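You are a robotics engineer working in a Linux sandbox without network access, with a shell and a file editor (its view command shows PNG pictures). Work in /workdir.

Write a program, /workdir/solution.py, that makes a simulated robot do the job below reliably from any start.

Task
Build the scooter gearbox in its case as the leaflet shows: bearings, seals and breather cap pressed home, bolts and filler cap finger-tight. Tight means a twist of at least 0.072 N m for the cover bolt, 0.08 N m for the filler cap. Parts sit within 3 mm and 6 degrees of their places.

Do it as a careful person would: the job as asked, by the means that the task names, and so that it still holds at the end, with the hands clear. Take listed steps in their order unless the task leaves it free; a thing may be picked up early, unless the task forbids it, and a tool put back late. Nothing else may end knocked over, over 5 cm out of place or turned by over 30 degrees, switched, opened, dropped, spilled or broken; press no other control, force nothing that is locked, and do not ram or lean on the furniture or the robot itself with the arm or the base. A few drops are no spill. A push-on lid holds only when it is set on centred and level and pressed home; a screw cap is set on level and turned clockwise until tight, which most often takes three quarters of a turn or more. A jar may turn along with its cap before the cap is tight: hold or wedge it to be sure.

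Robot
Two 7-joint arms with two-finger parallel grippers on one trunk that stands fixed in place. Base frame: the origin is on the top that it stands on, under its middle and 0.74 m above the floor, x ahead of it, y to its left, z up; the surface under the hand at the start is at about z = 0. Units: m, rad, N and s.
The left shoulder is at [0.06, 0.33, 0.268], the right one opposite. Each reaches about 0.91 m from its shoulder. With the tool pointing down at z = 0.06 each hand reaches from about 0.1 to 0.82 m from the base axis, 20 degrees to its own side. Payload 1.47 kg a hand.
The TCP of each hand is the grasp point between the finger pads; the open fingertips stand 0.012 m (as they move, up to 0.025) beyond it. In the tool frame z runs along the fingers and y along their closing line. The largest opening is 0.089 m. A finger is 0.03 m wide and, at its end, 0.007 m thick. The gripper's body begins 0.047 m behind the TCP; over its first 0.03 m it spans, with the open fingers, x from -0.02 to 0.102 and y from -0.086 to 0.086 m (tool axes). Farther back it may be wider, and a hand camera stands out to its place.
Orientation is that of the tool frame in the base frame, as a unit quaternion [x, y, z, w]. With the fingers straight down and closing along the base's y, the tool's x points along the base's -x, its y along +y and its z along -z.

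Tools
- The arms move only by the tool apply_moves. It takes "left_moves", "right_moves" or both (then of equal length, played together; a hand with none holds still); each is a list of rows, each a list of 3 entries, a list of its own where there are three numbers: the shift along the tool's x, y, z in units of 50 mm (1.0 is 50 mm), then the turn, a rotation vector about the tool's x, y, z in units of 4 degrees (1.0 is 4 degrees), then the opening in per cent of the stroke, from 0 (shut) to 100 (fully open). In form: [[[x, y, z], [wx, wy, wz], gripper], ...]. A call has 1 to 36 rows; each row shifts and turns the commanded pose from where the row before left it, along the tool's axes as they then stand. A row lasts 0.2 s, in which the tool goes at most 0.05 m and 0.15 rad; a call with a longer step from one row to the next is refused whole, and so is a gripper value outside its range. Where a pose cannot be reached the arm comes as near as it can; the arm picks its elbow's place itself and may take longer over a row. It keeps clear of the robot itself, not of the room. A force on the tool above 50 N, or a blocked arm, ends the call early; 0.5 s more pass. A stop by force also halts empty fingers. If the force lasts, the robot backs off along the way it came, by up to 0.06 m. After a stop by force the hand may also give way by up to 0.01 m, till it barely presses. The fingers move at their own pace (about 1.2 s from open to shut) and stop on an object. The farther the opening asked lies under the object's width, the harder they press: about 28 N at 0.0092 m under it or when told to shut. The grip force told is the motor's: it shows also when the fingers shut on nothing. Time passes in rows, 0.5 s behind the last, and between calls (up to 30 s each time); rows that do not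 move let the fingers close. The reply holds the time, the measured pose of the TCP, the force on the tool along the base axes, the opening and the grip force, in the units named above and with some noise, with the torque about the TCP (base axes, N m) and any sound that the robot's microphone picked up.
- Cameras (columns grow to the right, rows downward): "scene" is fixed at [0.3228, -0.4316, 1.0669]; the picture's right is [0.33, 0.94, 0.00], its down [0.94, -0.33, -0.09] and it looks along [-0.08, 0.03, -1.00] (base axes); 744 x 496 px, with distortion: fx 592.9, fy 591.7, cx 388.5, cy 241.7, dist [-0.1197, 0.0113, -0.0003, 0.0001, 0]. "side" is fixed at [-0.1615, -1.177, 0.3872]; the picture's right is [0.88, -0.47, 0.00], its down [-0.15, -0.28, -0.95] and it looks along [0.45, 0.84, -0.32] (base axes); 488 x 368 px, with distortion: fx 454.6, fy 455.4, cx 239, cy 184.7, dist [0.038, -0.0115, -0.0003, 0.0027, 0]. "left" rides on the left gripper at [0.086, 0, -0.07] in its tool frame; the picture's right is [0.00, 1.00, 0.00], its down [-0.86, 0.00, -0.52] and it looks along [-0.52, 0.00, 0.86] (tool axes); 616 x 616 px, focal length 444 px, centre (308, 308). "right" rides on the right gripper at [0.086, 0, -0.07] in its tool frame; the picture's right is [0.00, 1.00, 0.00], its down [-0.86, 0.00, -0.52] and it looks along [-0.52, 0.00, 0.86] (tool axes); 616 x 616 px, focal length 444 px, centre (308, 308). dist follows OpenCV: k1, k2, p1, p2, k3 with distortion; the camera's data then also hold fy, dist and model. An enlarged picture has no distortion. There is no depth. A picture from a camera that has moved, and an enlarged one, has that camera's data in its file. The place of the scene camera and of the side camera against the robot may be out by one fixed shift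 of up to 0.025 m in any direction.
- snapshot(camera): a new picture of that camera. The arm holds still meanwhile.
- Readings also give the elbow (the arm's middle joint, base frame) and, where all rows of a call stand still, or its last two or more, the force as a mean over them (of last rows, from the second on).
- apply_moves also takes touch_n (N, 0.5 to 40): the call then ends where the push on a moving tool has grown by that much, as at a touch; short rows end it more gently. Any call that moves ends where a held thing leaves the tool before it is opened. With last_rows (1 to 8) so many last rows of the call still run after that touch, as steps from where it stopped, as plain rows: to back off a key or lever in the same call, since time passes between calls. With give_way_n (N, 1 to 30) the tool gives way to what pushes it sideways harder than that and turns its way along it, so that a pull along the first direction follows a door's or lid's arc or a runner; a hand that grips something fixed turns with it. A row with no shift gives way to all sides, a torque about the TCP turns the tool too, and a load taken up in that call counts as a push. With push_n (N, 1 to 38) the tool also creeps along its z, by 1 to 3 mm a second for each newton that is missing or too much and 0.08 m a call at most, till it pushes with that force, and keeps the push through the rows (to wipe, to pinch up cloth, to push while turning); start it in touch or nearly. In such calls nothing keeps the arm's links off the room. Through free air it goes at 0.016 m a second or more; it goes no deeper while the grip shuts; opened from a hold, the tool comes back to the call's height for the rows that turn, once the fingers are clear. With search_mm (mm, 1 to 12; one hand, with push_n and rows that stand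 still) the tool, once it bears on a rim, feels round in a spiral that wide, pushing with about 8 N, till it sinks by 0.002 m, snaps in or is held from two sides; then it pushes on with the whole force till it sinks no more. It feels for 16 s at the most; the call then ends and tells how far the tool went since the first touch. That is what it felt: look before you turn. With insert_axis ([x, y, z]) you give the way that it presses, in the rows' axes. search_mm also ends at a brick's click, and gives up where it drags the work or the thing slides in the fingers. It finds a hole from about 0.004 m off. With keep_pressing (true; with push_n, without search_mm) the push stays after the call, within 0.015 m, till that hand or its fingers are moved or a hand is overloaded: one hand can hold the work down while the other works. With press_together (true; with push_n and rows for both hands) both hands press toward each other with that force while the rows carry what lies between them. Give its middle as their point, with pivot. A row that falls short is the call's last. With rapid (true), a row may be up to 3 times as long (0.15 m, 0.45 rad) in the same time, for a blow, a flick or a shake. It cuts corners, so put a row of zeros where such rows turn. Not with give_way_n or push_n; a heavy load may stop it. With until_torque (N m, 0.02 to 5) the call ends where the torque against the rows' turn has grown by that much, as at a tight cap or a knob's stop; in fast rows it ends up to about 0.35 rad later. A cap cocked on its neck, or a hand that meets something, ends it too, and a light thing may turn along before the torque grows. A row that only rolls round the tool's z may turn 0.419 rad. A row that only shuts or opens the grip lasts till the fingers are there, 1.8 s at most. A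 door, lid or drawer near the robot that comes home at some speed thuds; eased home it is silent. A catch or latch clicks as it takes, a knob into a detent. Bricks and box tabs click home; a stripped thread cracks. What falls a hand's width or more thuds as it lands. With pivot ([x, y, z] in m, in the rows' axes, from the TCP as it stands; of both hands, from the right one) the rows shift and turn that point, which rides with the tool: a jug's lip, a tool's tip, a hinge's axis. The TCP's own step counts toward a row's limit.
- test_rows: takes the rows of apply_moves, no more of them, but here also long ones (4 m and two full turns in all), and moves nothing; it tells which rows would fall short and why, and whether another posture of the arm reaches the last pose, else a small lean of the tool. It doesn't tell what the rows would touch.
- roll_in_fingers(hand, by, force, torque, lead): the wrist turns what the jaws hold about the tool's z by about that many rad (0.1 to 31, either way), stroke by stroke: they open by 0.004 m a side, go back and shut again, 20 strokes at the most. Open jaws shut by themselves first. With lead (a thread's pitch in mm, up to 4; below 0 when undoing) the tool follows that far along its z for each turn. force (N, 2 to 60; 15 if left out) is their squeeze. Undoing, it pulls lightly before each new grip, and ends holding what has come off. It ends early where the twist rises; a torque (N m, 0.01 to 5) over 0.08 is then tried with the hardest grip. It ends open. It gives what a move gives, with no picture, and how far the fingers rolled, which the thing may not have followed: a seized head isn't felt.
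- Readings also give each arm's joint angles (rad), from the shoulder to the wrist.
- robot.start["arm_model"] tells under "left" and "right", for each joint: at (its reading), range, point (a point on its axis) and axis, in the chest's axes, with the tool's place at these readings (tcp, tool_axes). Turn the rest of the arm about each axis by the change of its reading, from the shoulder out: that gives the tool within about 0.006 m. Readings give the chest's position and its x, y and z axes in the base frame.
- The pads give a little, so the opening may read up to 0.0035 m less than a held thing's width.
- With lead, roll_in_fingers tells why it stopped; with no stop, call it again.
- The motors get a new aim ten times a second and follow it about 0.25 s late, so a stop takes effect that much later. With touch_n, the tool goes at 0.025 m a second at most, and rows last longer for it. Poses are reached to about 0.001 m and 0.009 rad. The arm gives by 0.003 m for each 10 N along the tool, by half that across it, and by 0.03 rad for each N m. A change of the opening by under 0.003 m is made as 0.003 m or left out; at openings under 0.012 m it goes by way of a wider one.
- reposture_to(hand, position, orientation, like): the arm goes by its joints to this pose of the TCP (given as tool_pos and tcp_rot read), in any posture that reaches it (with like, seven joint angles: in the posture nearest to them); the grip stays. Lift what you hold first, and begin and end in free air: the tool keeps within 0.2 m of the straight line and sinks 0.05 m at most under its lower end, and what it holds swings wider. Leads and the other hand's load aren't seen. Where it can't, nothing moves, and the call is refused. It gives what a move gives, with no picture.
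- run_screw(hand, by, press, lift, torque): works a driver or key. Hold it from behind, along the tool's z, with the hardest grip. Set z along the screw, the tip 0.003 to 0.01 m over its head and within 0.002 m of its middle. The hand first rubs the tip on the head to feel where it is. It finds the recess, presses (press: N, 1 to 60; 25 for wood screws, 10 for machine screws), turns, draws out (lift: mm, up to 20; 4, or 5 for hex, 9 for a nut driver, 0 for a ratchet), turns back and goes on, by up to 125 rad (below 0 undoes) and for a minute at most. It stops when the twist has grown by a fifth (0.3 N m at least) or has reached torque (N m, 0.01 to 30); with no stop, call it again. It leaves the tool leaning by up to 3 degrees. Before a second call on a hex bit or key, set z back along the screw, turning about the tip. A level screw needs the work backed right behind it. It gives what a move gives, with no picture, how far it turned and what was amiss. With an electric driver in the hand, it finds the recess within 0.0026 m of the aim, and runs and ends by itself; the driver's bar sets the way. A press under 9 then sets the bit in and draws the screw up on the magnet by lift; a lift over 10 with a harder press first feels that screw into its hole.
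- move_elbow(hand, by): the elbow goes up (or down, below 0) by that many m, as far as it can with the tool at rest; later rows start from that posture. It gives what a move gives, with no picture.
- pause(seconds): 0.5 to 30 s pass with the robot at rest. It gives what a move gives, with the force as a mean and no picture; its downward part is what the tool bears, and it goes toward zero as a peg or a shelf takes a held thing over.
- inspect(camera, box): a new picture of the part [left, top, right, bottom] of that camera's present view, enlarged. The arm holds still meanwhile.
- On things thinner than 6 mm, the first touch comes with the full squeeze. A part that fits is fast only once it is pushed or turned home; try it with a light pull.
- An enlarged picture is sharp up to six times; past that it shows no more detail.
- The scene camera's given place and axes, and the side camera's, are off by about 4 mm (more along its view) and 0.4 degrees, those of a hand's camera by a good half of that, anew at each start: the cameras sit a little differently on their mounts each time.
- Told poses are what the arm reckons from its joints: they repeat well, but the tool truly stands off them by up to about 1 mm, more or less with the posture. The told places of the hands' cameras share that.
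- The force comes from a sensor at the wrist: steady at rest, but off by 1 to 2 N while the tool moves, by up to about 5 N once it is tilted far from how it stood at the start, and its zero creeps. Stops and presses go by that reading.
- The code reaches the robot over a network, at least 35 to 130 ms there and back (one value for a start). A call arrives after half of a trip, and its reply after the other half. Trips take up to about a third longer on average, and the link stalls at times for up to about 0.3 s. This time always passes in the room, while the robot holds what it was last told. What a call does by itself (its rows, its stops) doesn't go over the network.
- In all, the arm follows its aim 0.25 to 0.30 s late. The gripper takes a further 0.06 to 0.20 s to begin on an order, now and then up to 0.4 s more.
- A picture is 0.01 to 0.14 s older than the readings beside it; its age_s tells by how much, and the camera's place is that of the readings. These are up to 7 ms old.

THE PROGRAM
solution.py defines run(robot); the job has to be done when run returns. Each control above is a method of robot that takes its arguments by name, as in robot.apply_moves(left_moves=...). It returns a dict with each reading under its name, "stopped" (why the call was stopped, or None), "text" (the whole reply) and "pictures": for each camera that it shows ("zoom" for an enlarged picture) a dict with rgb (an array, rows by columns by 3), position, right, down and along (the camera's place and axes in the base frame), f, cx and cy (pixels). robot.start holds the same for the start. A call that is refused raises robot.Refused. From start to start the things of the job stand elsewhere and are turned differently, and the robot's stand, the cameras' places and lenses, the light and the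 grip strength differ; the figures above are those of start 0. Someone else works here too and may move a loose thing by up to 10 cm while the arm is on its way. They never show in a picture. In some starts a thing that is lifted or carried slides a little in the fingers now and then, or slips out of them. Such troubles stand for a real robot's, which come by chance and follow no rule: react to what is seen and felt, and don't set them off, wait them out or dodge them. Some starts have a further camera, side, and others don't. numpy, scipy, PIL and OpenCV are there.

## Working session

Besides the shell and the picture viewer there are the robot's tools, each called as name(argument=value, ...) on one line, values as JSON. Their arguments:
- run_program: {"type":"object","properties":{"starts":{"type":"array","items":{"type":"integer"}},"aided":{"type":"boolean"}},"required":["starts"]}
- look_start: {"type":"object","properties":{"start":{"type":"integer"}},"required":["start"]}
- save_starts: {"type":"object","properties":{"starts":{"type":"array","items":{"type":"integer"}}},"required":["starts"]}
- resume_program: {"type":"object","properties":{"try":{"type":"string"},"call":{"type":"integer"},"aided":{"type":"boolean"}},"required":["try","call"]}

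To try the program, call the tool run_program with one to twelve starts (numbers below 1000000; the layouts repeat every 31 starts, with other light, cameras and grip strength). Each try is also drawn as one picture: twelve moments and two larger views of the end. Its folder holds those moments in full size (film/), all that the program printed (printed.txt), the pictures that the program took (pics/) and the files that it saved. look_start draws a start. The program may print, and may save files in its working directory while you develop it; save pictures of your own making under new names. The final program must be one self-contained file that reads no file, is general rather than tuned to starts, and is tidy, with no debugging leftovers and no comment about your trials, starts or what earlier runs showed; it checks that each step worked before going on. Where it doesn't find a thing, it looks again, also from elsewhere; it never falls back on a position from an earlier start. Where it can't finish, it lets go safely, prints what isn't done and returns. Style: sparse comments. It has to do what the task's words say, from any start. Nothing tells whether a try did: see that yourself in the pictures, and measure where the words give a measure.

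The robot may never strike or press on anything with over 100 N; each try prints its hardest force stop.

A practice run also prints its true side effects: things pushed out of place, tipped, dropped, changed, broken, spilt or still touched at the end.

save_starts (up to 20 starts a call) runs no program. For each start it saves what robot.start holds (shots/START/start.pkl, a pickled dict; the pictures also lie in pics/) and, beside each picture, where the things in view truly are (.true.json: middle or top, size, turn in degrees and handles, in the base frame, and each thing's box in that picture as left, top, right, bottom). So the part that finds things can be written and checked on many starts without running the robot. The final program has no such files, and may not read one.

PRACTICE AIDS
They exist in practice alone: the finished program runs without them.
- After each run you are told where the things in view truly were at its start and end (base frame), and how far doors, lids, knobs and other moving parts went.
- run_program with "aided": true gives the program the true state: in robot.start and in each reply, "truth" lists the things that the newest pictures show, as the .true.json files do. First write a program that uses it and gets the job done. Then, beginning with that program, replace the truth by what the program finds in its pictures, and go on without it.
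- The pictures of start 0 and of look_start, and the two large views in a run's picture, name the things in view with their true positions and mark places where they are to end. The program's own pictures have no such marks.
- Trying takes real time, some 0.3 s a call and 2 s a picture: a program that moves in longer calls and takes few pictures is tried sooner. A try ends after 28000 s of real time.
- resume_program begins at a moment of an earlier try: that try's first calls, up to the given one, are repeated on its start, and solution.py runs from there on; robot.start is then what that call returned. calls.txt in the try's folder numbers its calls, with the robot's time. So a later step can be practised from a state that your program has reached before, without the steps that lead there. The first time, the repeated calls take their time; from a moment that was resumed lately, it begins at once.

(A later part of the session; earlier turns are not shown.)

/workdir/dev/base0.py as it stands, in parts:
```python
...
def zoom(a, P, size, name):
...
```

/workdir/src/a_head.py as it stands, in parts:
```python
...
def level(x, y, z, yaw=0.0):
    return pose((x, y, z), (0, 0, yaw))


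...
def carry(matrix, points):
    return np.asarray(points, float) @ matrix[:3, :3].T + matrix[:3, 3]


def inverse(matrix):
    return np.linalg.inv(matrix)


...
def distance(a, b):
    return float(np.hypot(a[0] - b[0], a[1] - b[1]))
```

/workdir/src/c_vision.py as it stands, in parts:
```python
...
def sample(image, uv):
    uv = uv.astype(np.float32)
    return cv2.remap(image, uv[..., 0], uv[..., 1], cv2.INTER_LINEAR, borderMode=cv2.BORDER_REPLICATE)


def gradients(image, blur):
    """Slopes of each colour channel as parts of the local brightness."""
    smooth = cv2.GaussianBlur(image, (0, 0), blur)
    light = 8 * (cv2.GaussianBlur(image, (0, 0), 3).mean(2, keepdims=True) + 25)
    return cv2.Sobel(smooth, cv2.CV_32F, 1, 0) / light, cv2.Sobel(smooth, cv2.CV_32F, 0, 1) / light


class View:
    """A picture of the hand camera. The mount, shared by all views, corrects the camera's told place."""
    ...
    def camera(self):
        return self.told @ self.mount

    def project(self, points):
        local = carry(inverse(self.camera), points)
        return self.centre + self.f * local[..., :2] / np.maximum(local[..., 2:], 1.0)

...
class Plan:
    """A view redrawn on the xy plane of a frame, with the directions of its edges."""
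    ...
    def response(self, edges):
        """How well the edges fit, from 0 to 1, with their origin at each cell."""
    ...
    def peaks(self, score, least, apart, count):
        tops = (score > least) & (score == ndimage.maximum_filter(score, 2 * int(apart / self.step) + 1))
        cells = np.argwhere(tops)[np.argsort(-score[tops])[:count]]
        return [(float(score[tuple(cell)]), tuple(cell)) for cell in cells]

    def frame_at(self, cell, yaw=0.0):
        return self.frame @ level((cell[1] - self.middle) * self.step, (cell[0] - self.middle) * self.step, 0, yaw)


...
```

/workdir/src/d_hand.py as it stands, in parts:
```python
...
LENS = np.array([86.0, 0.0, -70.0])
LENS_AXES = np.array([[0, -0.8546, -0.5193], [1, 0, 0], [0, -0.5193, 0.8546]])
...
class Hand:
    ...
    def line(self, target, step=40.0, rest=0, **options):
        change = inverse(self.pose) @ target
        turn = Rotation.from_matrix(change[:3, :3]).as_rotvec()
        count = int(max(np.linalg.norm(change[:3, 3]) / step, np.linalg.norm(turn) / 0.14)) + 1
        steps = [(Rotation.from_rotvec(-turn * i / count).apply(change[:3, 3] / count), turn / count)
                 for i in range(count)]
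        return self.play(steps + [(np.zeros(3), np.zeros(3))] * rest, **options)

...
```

View /tmp/m1.jpg

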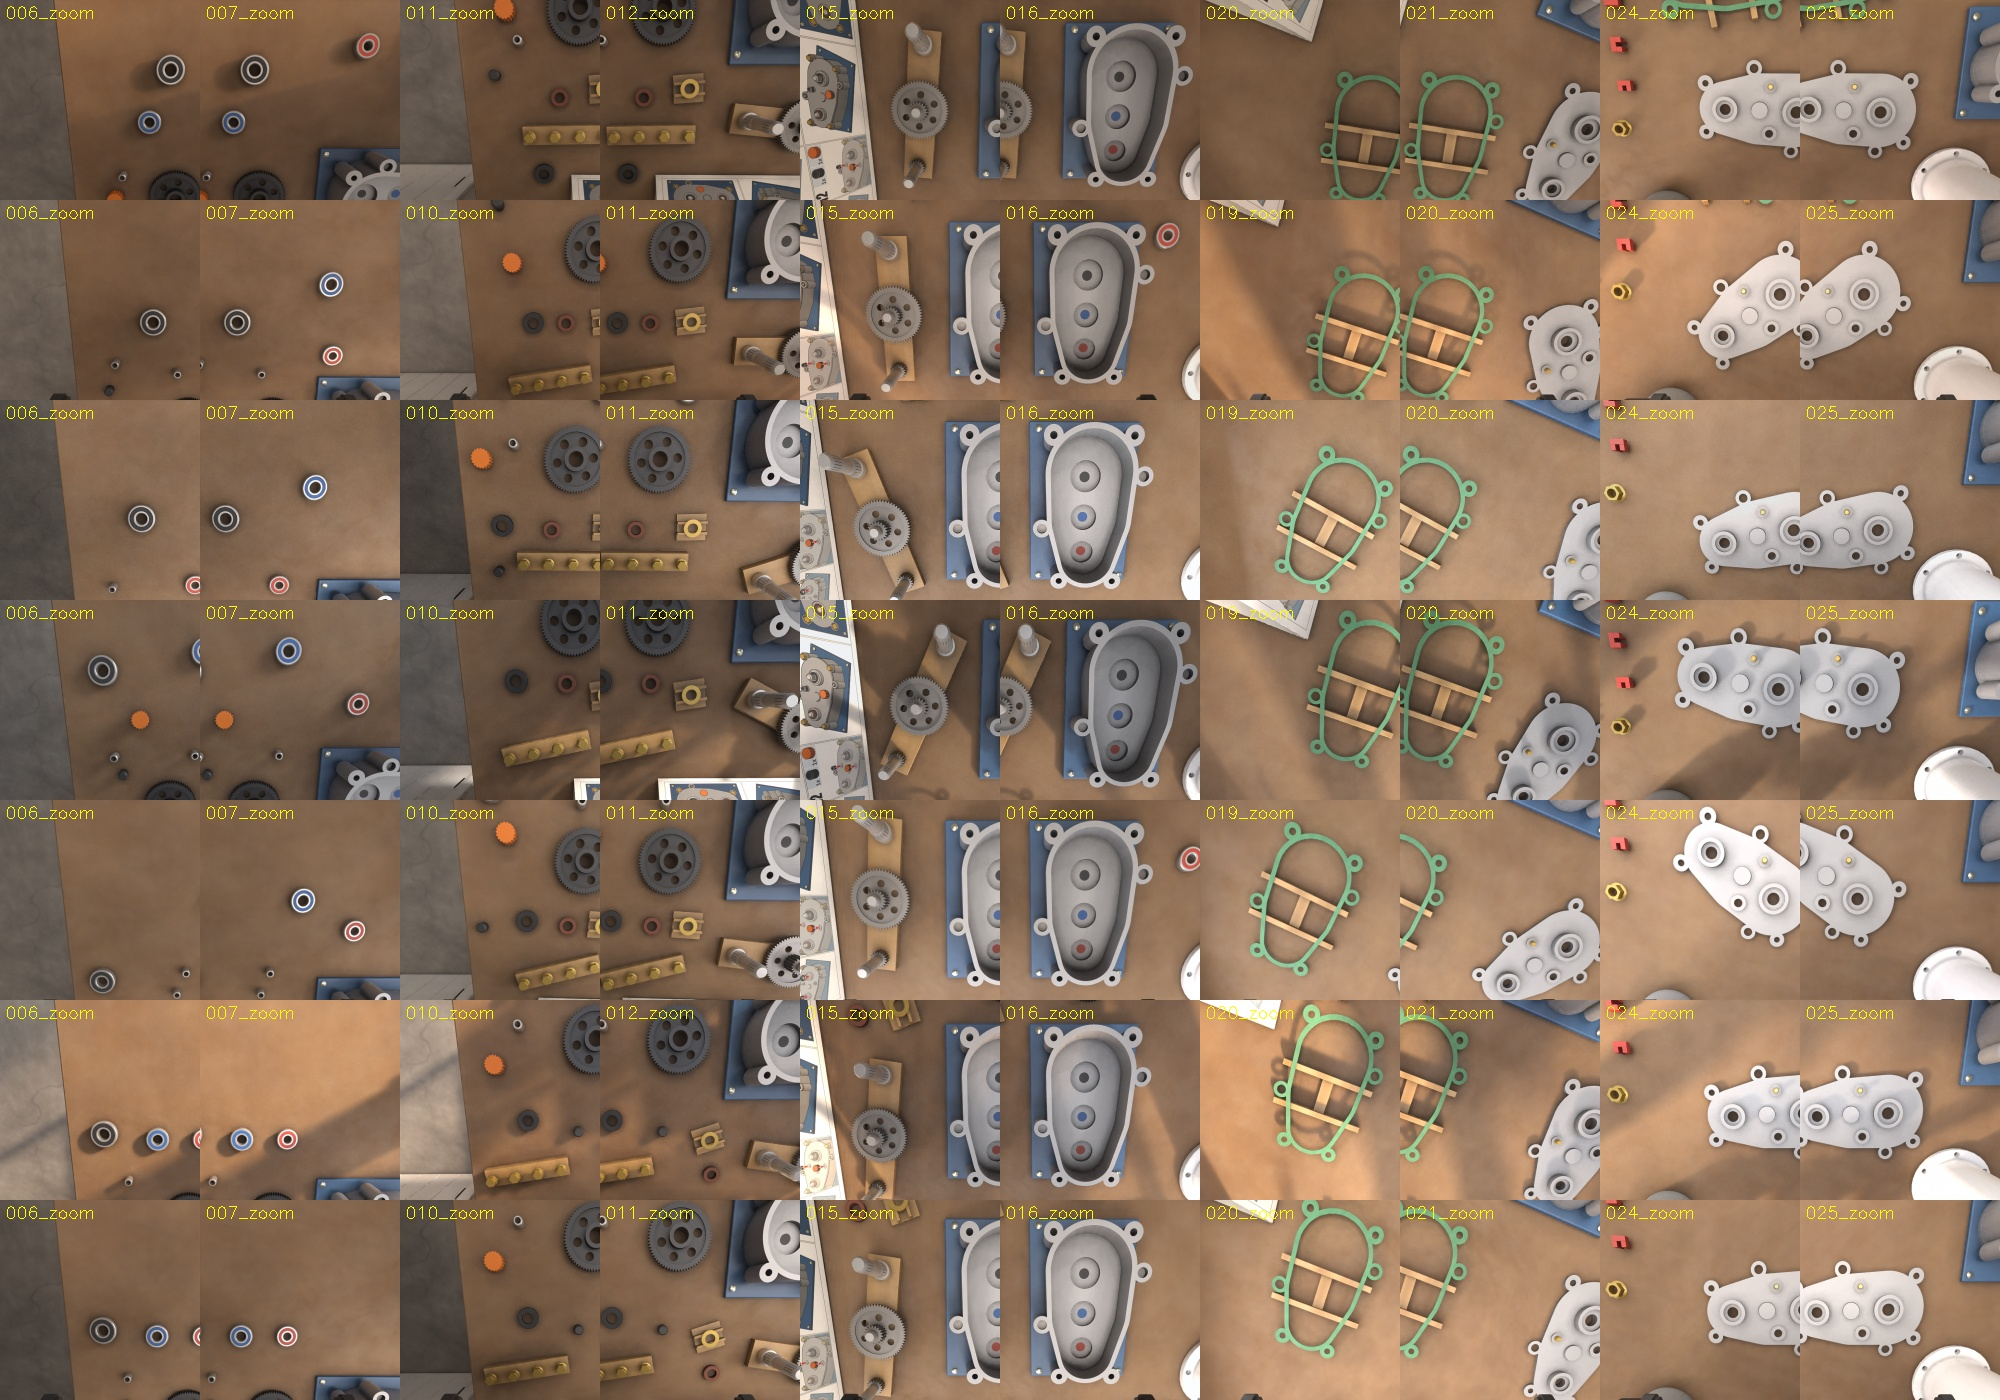

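```bash
cd /workdir; cat > src/b_parts.py <<'EOF'
# Shapes. An edge point is x, y, z, its outward normal, and the side from which it shows (0: any, 1: near, -1: far).

def circle(radius, z, x=0.0, y=0.0, side=0):
    angles = np.linspace(0, 2 * np.pi, int(np.clip(5 * radius, 24, 80)), endpoint=False)
    c, s = np.cos(angles), np.sin(angles)
    return np.c_[x + radius * c, y + radius * s, z + 0 * c, c, s, side + 0 * c]


def rings(z, *radii):
    return np.vstack([circle(radius, z) for radius in radii])


def hexagon(across, z):
    angles = np.repeat(np.arange(6) * np.pi / 3, 6)
    along = np.tile(np.linspace(-0.22, 0.22, 6), 6) * across
    c, s = np.cos(angles), np.sin(angles)
    return np.c_[across / 2 * c - along * s, across / 2 * s + along * c, z + 0 * c, c, s, 0 * c]


# The case, its gasket and its cover share one plan, with x towards the output shaft.
INPUT, COUNTER, OUTPUT = (-57.9, 0.0), (-7.72, 0.0), (46.5, 0.0)
BOLT_HOLES = ((87.55, 45.47), (-87.55, -35.33), (87.55, -45.47), (-87.55, 35.33))
DOWEL_HOLES = ((-17.87, 58.3), (44.5, -61.25))
NIPPLE, FILLER_HOLE = (6.35, 34.13), (8.4, -34.14)
CAVITY = ((INPUT, 32.5), (COUNTER, 46.3), (OUTPUT, 48.2))
WALL, LUG = 6.0, 11.0


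def beyond_cavity(points):
    angles = np.linspace(0, 2 * np.pi, 180, endpoint=False)
    normals = np.c_[np.cos(angles), np.sin(angles)]
    support = np.max([normals @ centre + radius for centre, radius in CAVITY], 0)
    return (np.asarray(points)[..., :2] @ normals.T - support).max(-1)


def contour(grown, z):
    """The cavity's outline, grown outwards."""
    corners = np.vstack([circle(radius + grown, 0, *centre)[:, :2] for centre, radius in CAVITY])
    hull = cv2.convexHull(corners.astype(np.float32))[:, 0].astype(float)
    loop = np.vstack([hull, hull[:1]])
    run = np.r_[0, np.cumsum(np.linalg.norm(np.diff(loop, axis=0), axis=1))]
    at = np.arange(0, run[-1], 2.5)
    x, y = (np.interp(at, run, loop[:, i]) for i in (0, 1))
    normal = np.c_[np.roll(y, -1) - np.roll(y, 1), np.roll(x, 1) - np.roll(x, -1)]
    return np.c_[x, y, z + 0 * x, normal / np.linalg.norm(normal, axis=1, keepdims=True), 0 * x]


def flange(z, bolt_radius, dowel_radius, hollow):
    outer = contour(WALL, z)
    edges = [contour(0, z)] if hollow else []
    for centre in BOLT_HOLES + DOWEL_HOLES:
        lug = circle(LUG, z, *centre)
        outer = outer[np.linalg.norm(outer[:, :2] - centre, axis=1) > LUG + 1]
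        edges += [lug[beyond_cavity(lug) > WALL + 1],
                  circle(bolt_radius if centre in BOLT_HOLES else dowel_radius, z, *centre)]
    return np.vstack(edges + [outer])


@dataclass(frozen=True, eq=False)
class Kind:
    """A kind of part. Its frame lies in the middle of its top face."""
    name: str
    height: float
    radius: float
    edges: np.ndarray
    tint: str
    tinted: np.ndarray
    raised: float = 0.0
    period: float = 0.0


def spots(radius, z=0.0):
    return circle(radius, z)[:, :3]


LARGE_BEARING = Kind("large bearing", 12, 20, rings(0, 9.16, 11.16, 17.34, 19.06), "dark", spots(14.2))
MEDIUM_BEARING = Kind("medium bearing", 11, 17.5, rings(0, 8.16, 10.16, 14.86, 16.58), "blue", spots(12.5))
SMALL_BEARING = Kind("small bearing", 10, 16, rings(0, 6.7, 8.66, 13.38, 15.04), "red", spots(11))
OUTPUT_SHAFT = Kind("output shaft", 92, 12, rings(0, 6.22), "grey", spots(3), 6)
INPUT_SHAFT = Kind("input shaft", 82, 10.5, rings(0, 5.54), "grey", spots(3), 6)
COUNTERSHAFT = Kind("countershaft", 52, 38.5, np.vstack([rings(0, 5.54), rings(-30, 31.9)]), "grey", spots(34, -30), 6)
FINAL_GEAR = Kind("final gear", 22, 42, np.vstack([rings(0, 10, 15.04), rings(-10, 34.9)]), "dark", spots(12.5))
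WASHER = Kind("thrust washer", 2, 13, rings(0, 7.7, 13), "yellow", spots(10.3), 14)
DOWEL = Kind("dowel", 18, 6, rings(0, 3.94, 5.14), "grey", spots(4.6))
BOLT = Kind("bolt", 36, 8.5, hexagon(13, 0), "yellow", spots(4), period=np.pi / 3)
OUTPUT_SEAL = Kind("output seal", 9, 16, rings(0, 8.6, 15.24), "dark", spots(12))
INPUT_SEAL = Kind("input seal", 9, 13, rings(0, 7.76, 12.12), "brown", spots(10))
BREATHER = Kind("breather cap", 15, 7.4, rings(0, 5.5, 7.2), "dark", spots(3))
FILLER = Kind("filler cap", 21, 12.5, rings(0, 11.9), "orange", spots(7))
CASE = Kind("case", 63.7, 105, flange(0, 4.05, 6.06, True), "grey", contour(3, 0)[:, :3], period=2 * np.pi)
GASKET = Kind("gasket", 2, 105, flange(0, 4.5, 6.3, True), "green", contour(3, 0)[:, :3], 12, 2 * np.pi)
COVER = Kind("cover", 6, 105, flange(0, 4.48, 6.24, False), "grey", contour(0, 0)[:, :3], period=2 * np.pi)


EOF
cat > dev/off.py <<'EOF'
import json,glob,os,sys
SRC=['a_head','b_parts','c_vision','d_hand']
for n in SRC: exec(compile(open(f'/workdir/src/{n}.py').read(),n,'exec'))
def load(png,mount=None):
    d=json.load(open(png[:-4]+'.json')); d['rgb']=cv2.imread(png)[...,::-1]
    d.setdefault('cx',308); d.setdefault('cy',308); d.setdefault('f',444)
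    v=View(d,None,np.eye(4) if mount is None else mount); v.name=png
    L=np.eye(4); L[:3,:3]=LENS_AXES; L[:3,3]=LENS
    L[:3,:3]=Rotation.from_matrix(LENS_AXES).as_matrix()
    v.tool=v.told@inverse(L)
    return v
def truth(s):
    out=[]
    for f in glob.glob(f'/workdir/shots/{s%31}/pics/*.true.json'):
        for t in json.load(open(f))['things']:
            if not any(o['name']==t['name'] and np.allclose(o['centre'],t['centre'],atol=.002) for o in out): out.append(t)
    return out
def draw(v,items,out=None,scale=1):
    im=np.ascontiguousarray(np.clip(v.rgb[...,::-1],0,255).astype(np.uint8))
    im=cv2.resize(im,None,fx=scale,fy=scale,interpolation=cv2.INTER_CUBIC)
    for edges,place,col in items:
        for u in v.project(carry(place,edges[:,:3])):
            if abs(u).max()<5000: cv2.circle(im,tuple(np.round(((u+.5)*scale-.5)*16).astype(int)),12,col,-1,cv2.LINE_AA,4)
    if out: cv2.imwrite(out,im)
    return im
EOF
cat > dev/t1.py <<'EOF'
exec(open('/workdir/dev/off.py').read())
import time
TN={'large bearing':'large ball bearing','medium bearing':'medium ball bearing','small bearing':'small ball bearing','dowel':'hollow dowel','bolt':'cover bolt'}
kinds=[LARGE_BEARING,MEDIUM_BEARING,SMALL_BEARING,OUTPUT_SHAFT,INPUT_SHAFT,COUNTERSHAFT,FINAL_GEAR,WASHER,DOWEL,OUTPUT_SEAL,INPUT_SEAL,BREATHER,FILLER]
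for s in map(int,sys.argv[1:]):
    vs=[load(p) for p in sorted(glob.glob(f'runs/008_start{s}/pics/*zoom.png'))[:6]]
    T=truth(s); t0=time.time()
    for k in kinds:
        c=[]
        for i,v in enumerate(vs):
            top=k.height+k.raised
            ray=v.camera[:3,:3]@np.r_[(np.array(v.rgb.shape[1::-1])/2-v.centre)/v.f,1]
            mid=v.camera[:3,3]+ray*(top-v.camera[2,3])/ray[2]
            sc=0; zs=np.unique(k.edges[:,2])
            for z in zs:
                p=Plan(v,level(mid[0],mid[1],top+z),190,0.55); sc=sc+p.response(k.edges[k.edges[:,2]==z])/len(zs)
            for val,cell in p.peaks(sc,0.2,8,4):
                f=p.frame_at(cell); f[2,3]=top
                col=np.median(sample(v.rgb,v.project(carry(f,k.tinted))[None])[0],0)
                tr=[t for t in T if t['name']==TN.get(k.name,k.name)]
                d=min([distance(f[:3,3],np.array(t['centre'])*1000) for t in tr]+[999])
                c.append((round(val,2),i,np.round(f[:2,3]).astype(int).tolist(),col.astype(int).tolist(),round(d,1)))
        c.sort(reverse=True); print(s,k.name,*c[:5],sep=' | ')
    print(time.time()-t0)
EOF
python dev/t1.py 0 20
```

```text
0 | large bearing | (0.98, 1, [72, -696], [69, 68, 73], 2.3) | (0.97, 0, [73, -696], [71, 71, 76], 2.7) | (0.8, 0, [158, -717], [76, 98, 152], 91.0) | (0.72, 1, [156, -645], [166, 84, 80], 100.3) | (0.72, 0, [156, -645], [172, 87, 82], 99.6)
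0 | medium bearing | (0.95, 0, [158, -717], [66, 100, 164], 1.4) | (0.93, 1, [158, -717], [63, 96, 157], 1.6) | (0.85, 0, [157, -642], [175, 87, 84], 76.4) | (0.84, 1, [158, -642], [168, 83, 81], 76.5) | (0.72, 2, [392, -747], [54, 54, 58], 236.7)
0 | small bearing | (0.99, 1, [158, -641], [184, 82, 76], 1.6) | (0.98, 0, [158, -641], [191, 86, 80], 2.0) | (0.86, 1, [159, -718], [64, 92, 150], 76.8) | (0.86, 0, [159, -718], [67, 97, 157], 76.8) | (0.66, 3, [390, -676], [116, 74, 66], 236.3)
0 | output shaft | (0.99, 1, [139, -649], [52, 44, 42], 330.2) | (0.99, 1, [76, -689], [54, 44, 39], 405.0) | (0.99, 0, [139, -649], [57, 49, 45], 330.3) | (0.99, 0, [76, -689], [57, 46, 40], 405.1) | (0.97, 3, [380, -616], [88, 73, 62], 137.5)
0 | input shaft | (0.99, 5, [266, -470], [78, 77, 84], 215.1) | (0.99, 5, [197, -471], [89, 87, 91], 269.0) | (0.99, 1, [208, -520], [90, 89, 96], 291.2) | (0.99, 1, [173, -493], [39, 38, 43], 301.3) | (0.98, 5, [266, -389], [145, 76, 75], 167.5)
0 | countershaft | (0.88, 4, [422, -400], [163, 158, 161], 1.7) | (0.58, 5, [256, -472], [168, 167, 177], 180.1) | (0.56, 5, [256, -382], [147, 147, 156], 167.5) | (0.56, 3, [285, -673], [89, 83, 74], 303.8) | (0.55, 5, [256, -425], [176, 175, 186], 167.4)
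0 | final gear | (0.8, 3, [275, -649], [84, 84, 92], 2.7) | (0.75, 2, [276, -649], [82, 82, 90], 2.9) | (0.49, 0, [156, -717], [66, 100, 164], 135.9) | (0.48, 1, [157, -716], [63, 95, 156], 134.6) | (0.46, 5, [241, -372], [129, 129, 138], 277.7)
0 | thrust washer | (0.98, 3, [387, -598], [208, 176, 105], 1.8) | (0.97, 1, [156, -642], [184, 81, 76], 234.1) | (0.97, 0, [157, -642], [191, 85, 80], 233.7) | (0.85, 3, [389, -675], [116, 74, 65], 78.5) | (0.84, 2, [389, -676], [113, 72, 64], 78.8)
0 | dowel | (0.99, 5, [266, -325], [141, 140, 148], 286.2) | (0.99, 5, [185, -325], [129, 128, 135], 279.8) | (0.99, 3, [277, -497], [118, 116, 123], 130.5) | (0.99, 1, [214, -495], [134, 133, 141], 109.3) | (0.99, 1, [119, -601], [251, 251, 253], 3.0)
0 | output seal | (0.99, 1, [158, -642], [180, 81, 77], 999) | (0.99, 0, [158, -641], [188, 84, 81], 999) | (0.96, 0, [160, -719], [66, 99, 162], 999) | (0.94, 1, [159, -718], [63, 95, 157], 999) | (0.9, 2, [393, -748], [54, 53, 58], 999)
0 | input seal | (0.95, 1, [72, -697], [196, 193, 201], 999) | (0.94, 0, [72, -697], [205, 201, 209], 999) | (0.92, 0, [158, -642], [189, 85, 80], 999) | (0.91, 3, [390, -675], [115, 73, 65], 999) | (0.91, 1, [158, -642], [182, 82, 77], 999)
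0 | breather cap | (0.96, 1, [156, -641], [47, 40, 36], 999) | (0.95, 0, [157, -641], [48, 40, 37], 999) | (0.86, 4, [520, -528], [101, 97, 97], 999) | (0.86, 4, [433, -393], [223, 220, 228], 999) | (0.82, 1, [157, -716], [46, 38, 33], 999)
0 | filler cap | (0.96, 0, [155, -642], [219, 216, 224], 999) | (0.95, 1, [156, -642], [209, 207, 214], 999) | (0.87, 3, [389, -675], [66, 49, 44], 999) | (0.84, 2, [389, -676], [64, 42, 37], 999) | (0.79, 1, [158, -719], [108, 117, 138], 999)
8.923264265060425
20 | large bearing | (0.94, 0, [56, -749], [56, 56, 59], 3.6) | (0.78, 1, [31, -607], [77, 104, 156], 140.2) | (0.7, 1, [103, -506], [141, 73, 67], 243.1) | (0.58, 5, [236, -422], [104, 104, 108], 370.1) | (0.53, 2, [343, -729], [45, 45, 46], 287.1)
20 | medium bearing | (0.99, 1, [31, -606], [76, 105, 161], 1.5) | (0.87, 1, [102, -502], [152, 75, 69], 124.5) | (0.68, 2, [341, -730], [45, 44, 46], 333.2) | (0.64, 0, [56, -746], [59, 58, 60], 143.2) | (0.59, 2, [262, -651], [63, 64, 67], 235.0)
20 | small bearing | (0.99, 1, [102, -501], [160, 74, 68], 0.3) | (0.77, 1, [32, -607], [77, 103, 155], 126.8) | (0.67, 3, [360, -600], [171, 145, 82], 276.0) | (0.65, 3, [344, -658], [90, 59, 51], 288.9) | (0.65, 2, [344, -658], [90, 58, 50], 289.0)
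20 | output shaft | (0.99, 1, [98, -545], [45, 38, 34], 269.3) | (0.99, 1, [45, -623], [44, 37, 33], 339.0) | (0.99, 0, [64, -727], [42, 35, 30], 371.0) | (0.98, 3, [365, -510], [217, 215, 216], 0.8) | (0.98, 3, [358, -619], [59, 50, 44], 107.7)
20 | input shaft | (0.99, 5, [264, -473], [58, 57, 59], 209.0) | (0.99, 5, [193, -474], [59, 59, 59], 272.1) | (0.99, 1, [208, -518], [67, 66, 68], 281.1) | (0.99, 1, [44, -621], [44, 37, 34], 474.8) | (0.98, 5, [264, -390], [101, 54, 51], 178.0)
20 | countershaft | (0.78, 4, [404, -435], [127, 120, 115], 2.3) | (0.59, 5, [254, -475], [130, 127, 129], 153.1) | (0.58, 5, [254, -383], [102, 101, 104], 156.7) | (0.56, 5, [254, -427], [130, 128, 131], 148.0) | (0.53, 2, [277, -632], [62, 60, 57], 232.8)
20 | final gear | (0.73, 3, [265, -651], [64, 65, 68], 1.1) | (0.71, 2, [265, -651], [63, 64, 67], 1.0) | (0.49, 1, [33, -609], [76, 105, 160], 235.5) | (0.45, 5, [238, -373], [92, 92, 94], 278.3) | (0.42, 1, [102, -509], [162, 93, 90], 215.6)
20 | thrust washer | (0.98, 3, [359, -601], [171, 145, 82], 0.4) | (0.96, 1, [102, -504], [159, 74, 67], 274.7) | (0.89, 2, [344, -659], [89, 58, 50], 59.4) | (0.86, 3, [344, -659], [91, 59, 51], 59.8) | (0.81, 5, [291, -405], [161, 160, 162], 207.3)
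20 | dowel | (0.99, 5, [263, -324], [89, 86, 87], 302.4) | (0.99, 5, [180, -325], [88, 86, 87], 289.5) | (0.98, 5, [169, -530], [64, 63, 64], 84.8) | (0.98, 3, [273, -493], [75, 74, 74], 154.1) | (0.98, 1, [214, -493], [85, 83, 85], 126.6)
20 | output seal | (0.99, 1, [102, -500], [158, 74, 68], 999) | (0.97, 1, [31, -606], [75, 104, 160], 999) | (0.8, 2, [341, -731], [45, 44, 46], 999) | (0.73, 0, [57, -746], [60, 59, 61], 999) | (0.63, 5, [237, -370], [95, 94, 96], 999)
20 | input seal | (0.96, 0, [56, -749], [141, 139, 137], 999) | (0.91, 2, [344, -658], [89, 58, 50], 999) | (0.9, 3, [344, -658], [91, 59, 51], 999) | (0.79, 1, [102, -500], [156, 75, 69], 999) | (0.76, 1, [33, -609], [76, 103, 156], 999)
20 | breather cap | (0.97, 1, [102, -503], [42, 36, 32], 999) | (0.84, 4, [529, -556], [141, 126, 115], 999) | (0.81, 4, [539, -451], [230, 116, 57], 999) | (0.8, 4, [562, -423], [112, 103, 97], 999) | (0.77, 1, [33, -608], [47, 39, 35], 999)
20 | filler cap | (0.9, 1, [101, -507], [197, 196, 196], 999) | (0.89, 2, [345, -658], [45, 34, 29], 999) | (0.88, 0, [57, -746], [44, 38, 33], 999) | (0.87, 3, [344, -659], [43, 31, 26], 999) | (0.76, 1, [35, -612], [75, 98, 138], 999)
8.95429253578186
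```

```bash
cd /workdir; cat > dev/t2.py <<'EOF'
exec(open('/workdir/dev/off.py').read())
import matplotlib
EOF
python -c "import matplotlib" ; cat > dev/t2.py <<'EOF'
exec(open('/workdir/dev/off.py').read())
tiles=[]
for s in (0,5,9,12,20,21,26,119):
    H=np.zeros((500,500,3)); N=np.zeros((500,500))
    for p in sorted(glob.glob(f'runs/008_start{s}/pics/*zoom.png'))[:10]:
        im=cv2.GaussianBlur(cv2.imread(p)[...,::-1].astype(np.float32),(0,0),1.5)
        gx,gy=gradients(im,1); flat=(abs(gx)+abs(gy)).sum(2)<0.03
        c=im[flat]+2
        a=np.log(c[:,0]/c[:,1]); b=np.log(c[:,1]/c[:,2])
        i=np.clip((200+a*250).astype(int),0,499); j=np.clip((280-b*250).astype(int),0,499)
        np.add.at(H,(j,i),c); np.add.at(N,(j,i),1)
    T=np.where(N[...,None]>2,H/np.maximum(N,1)[...,None],255).astype(np.uint8)[...,::-1].copy()
    for v in np.arange(-.6,1.01,.2):
        cv2.line(T,(int(200+v*250),0),(int(200+v*250),499),(200,200,200) if abs(v)>.01 else (0,0,0),1); cv2.line(T,(0,int(280-v*250)),(499,int(280-v*250)),(200,200,200) if abs(v)>.01 else (0,0,0),1)
    j,i=np.unravel_index(cv2.GaussianBlur(N,(0,0),2).argmax(),N.shape); cv2.circle(T,(int(i),int(j)),4,(255,0,0),1)
    print(s,(i-200)/250,(280-j)/250)
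    cv2.putText(T,str(s),(5,20),0,.7,(0,0,0),2); tiles.append(T)
cv2.imwrite('/tmp/c.png',np.vstack([np.hstack(tiles[:4]),np.hstack(tiles[4:])]))
EOF
python dev/t2.py
```

```text
0 0.212 0.184
5 0.28 0.3
9 0.284 0.296
12 0.228 0.244
20 0.228 0.228
21 0.24 0.256
26 0.24 0.228
119 0.248 0.264Traceback (most recent call last):
  File "<string>", line 1, in <module>
    import matplotlib
ModuleNotFoundError: No module named 'matplotlib'
```

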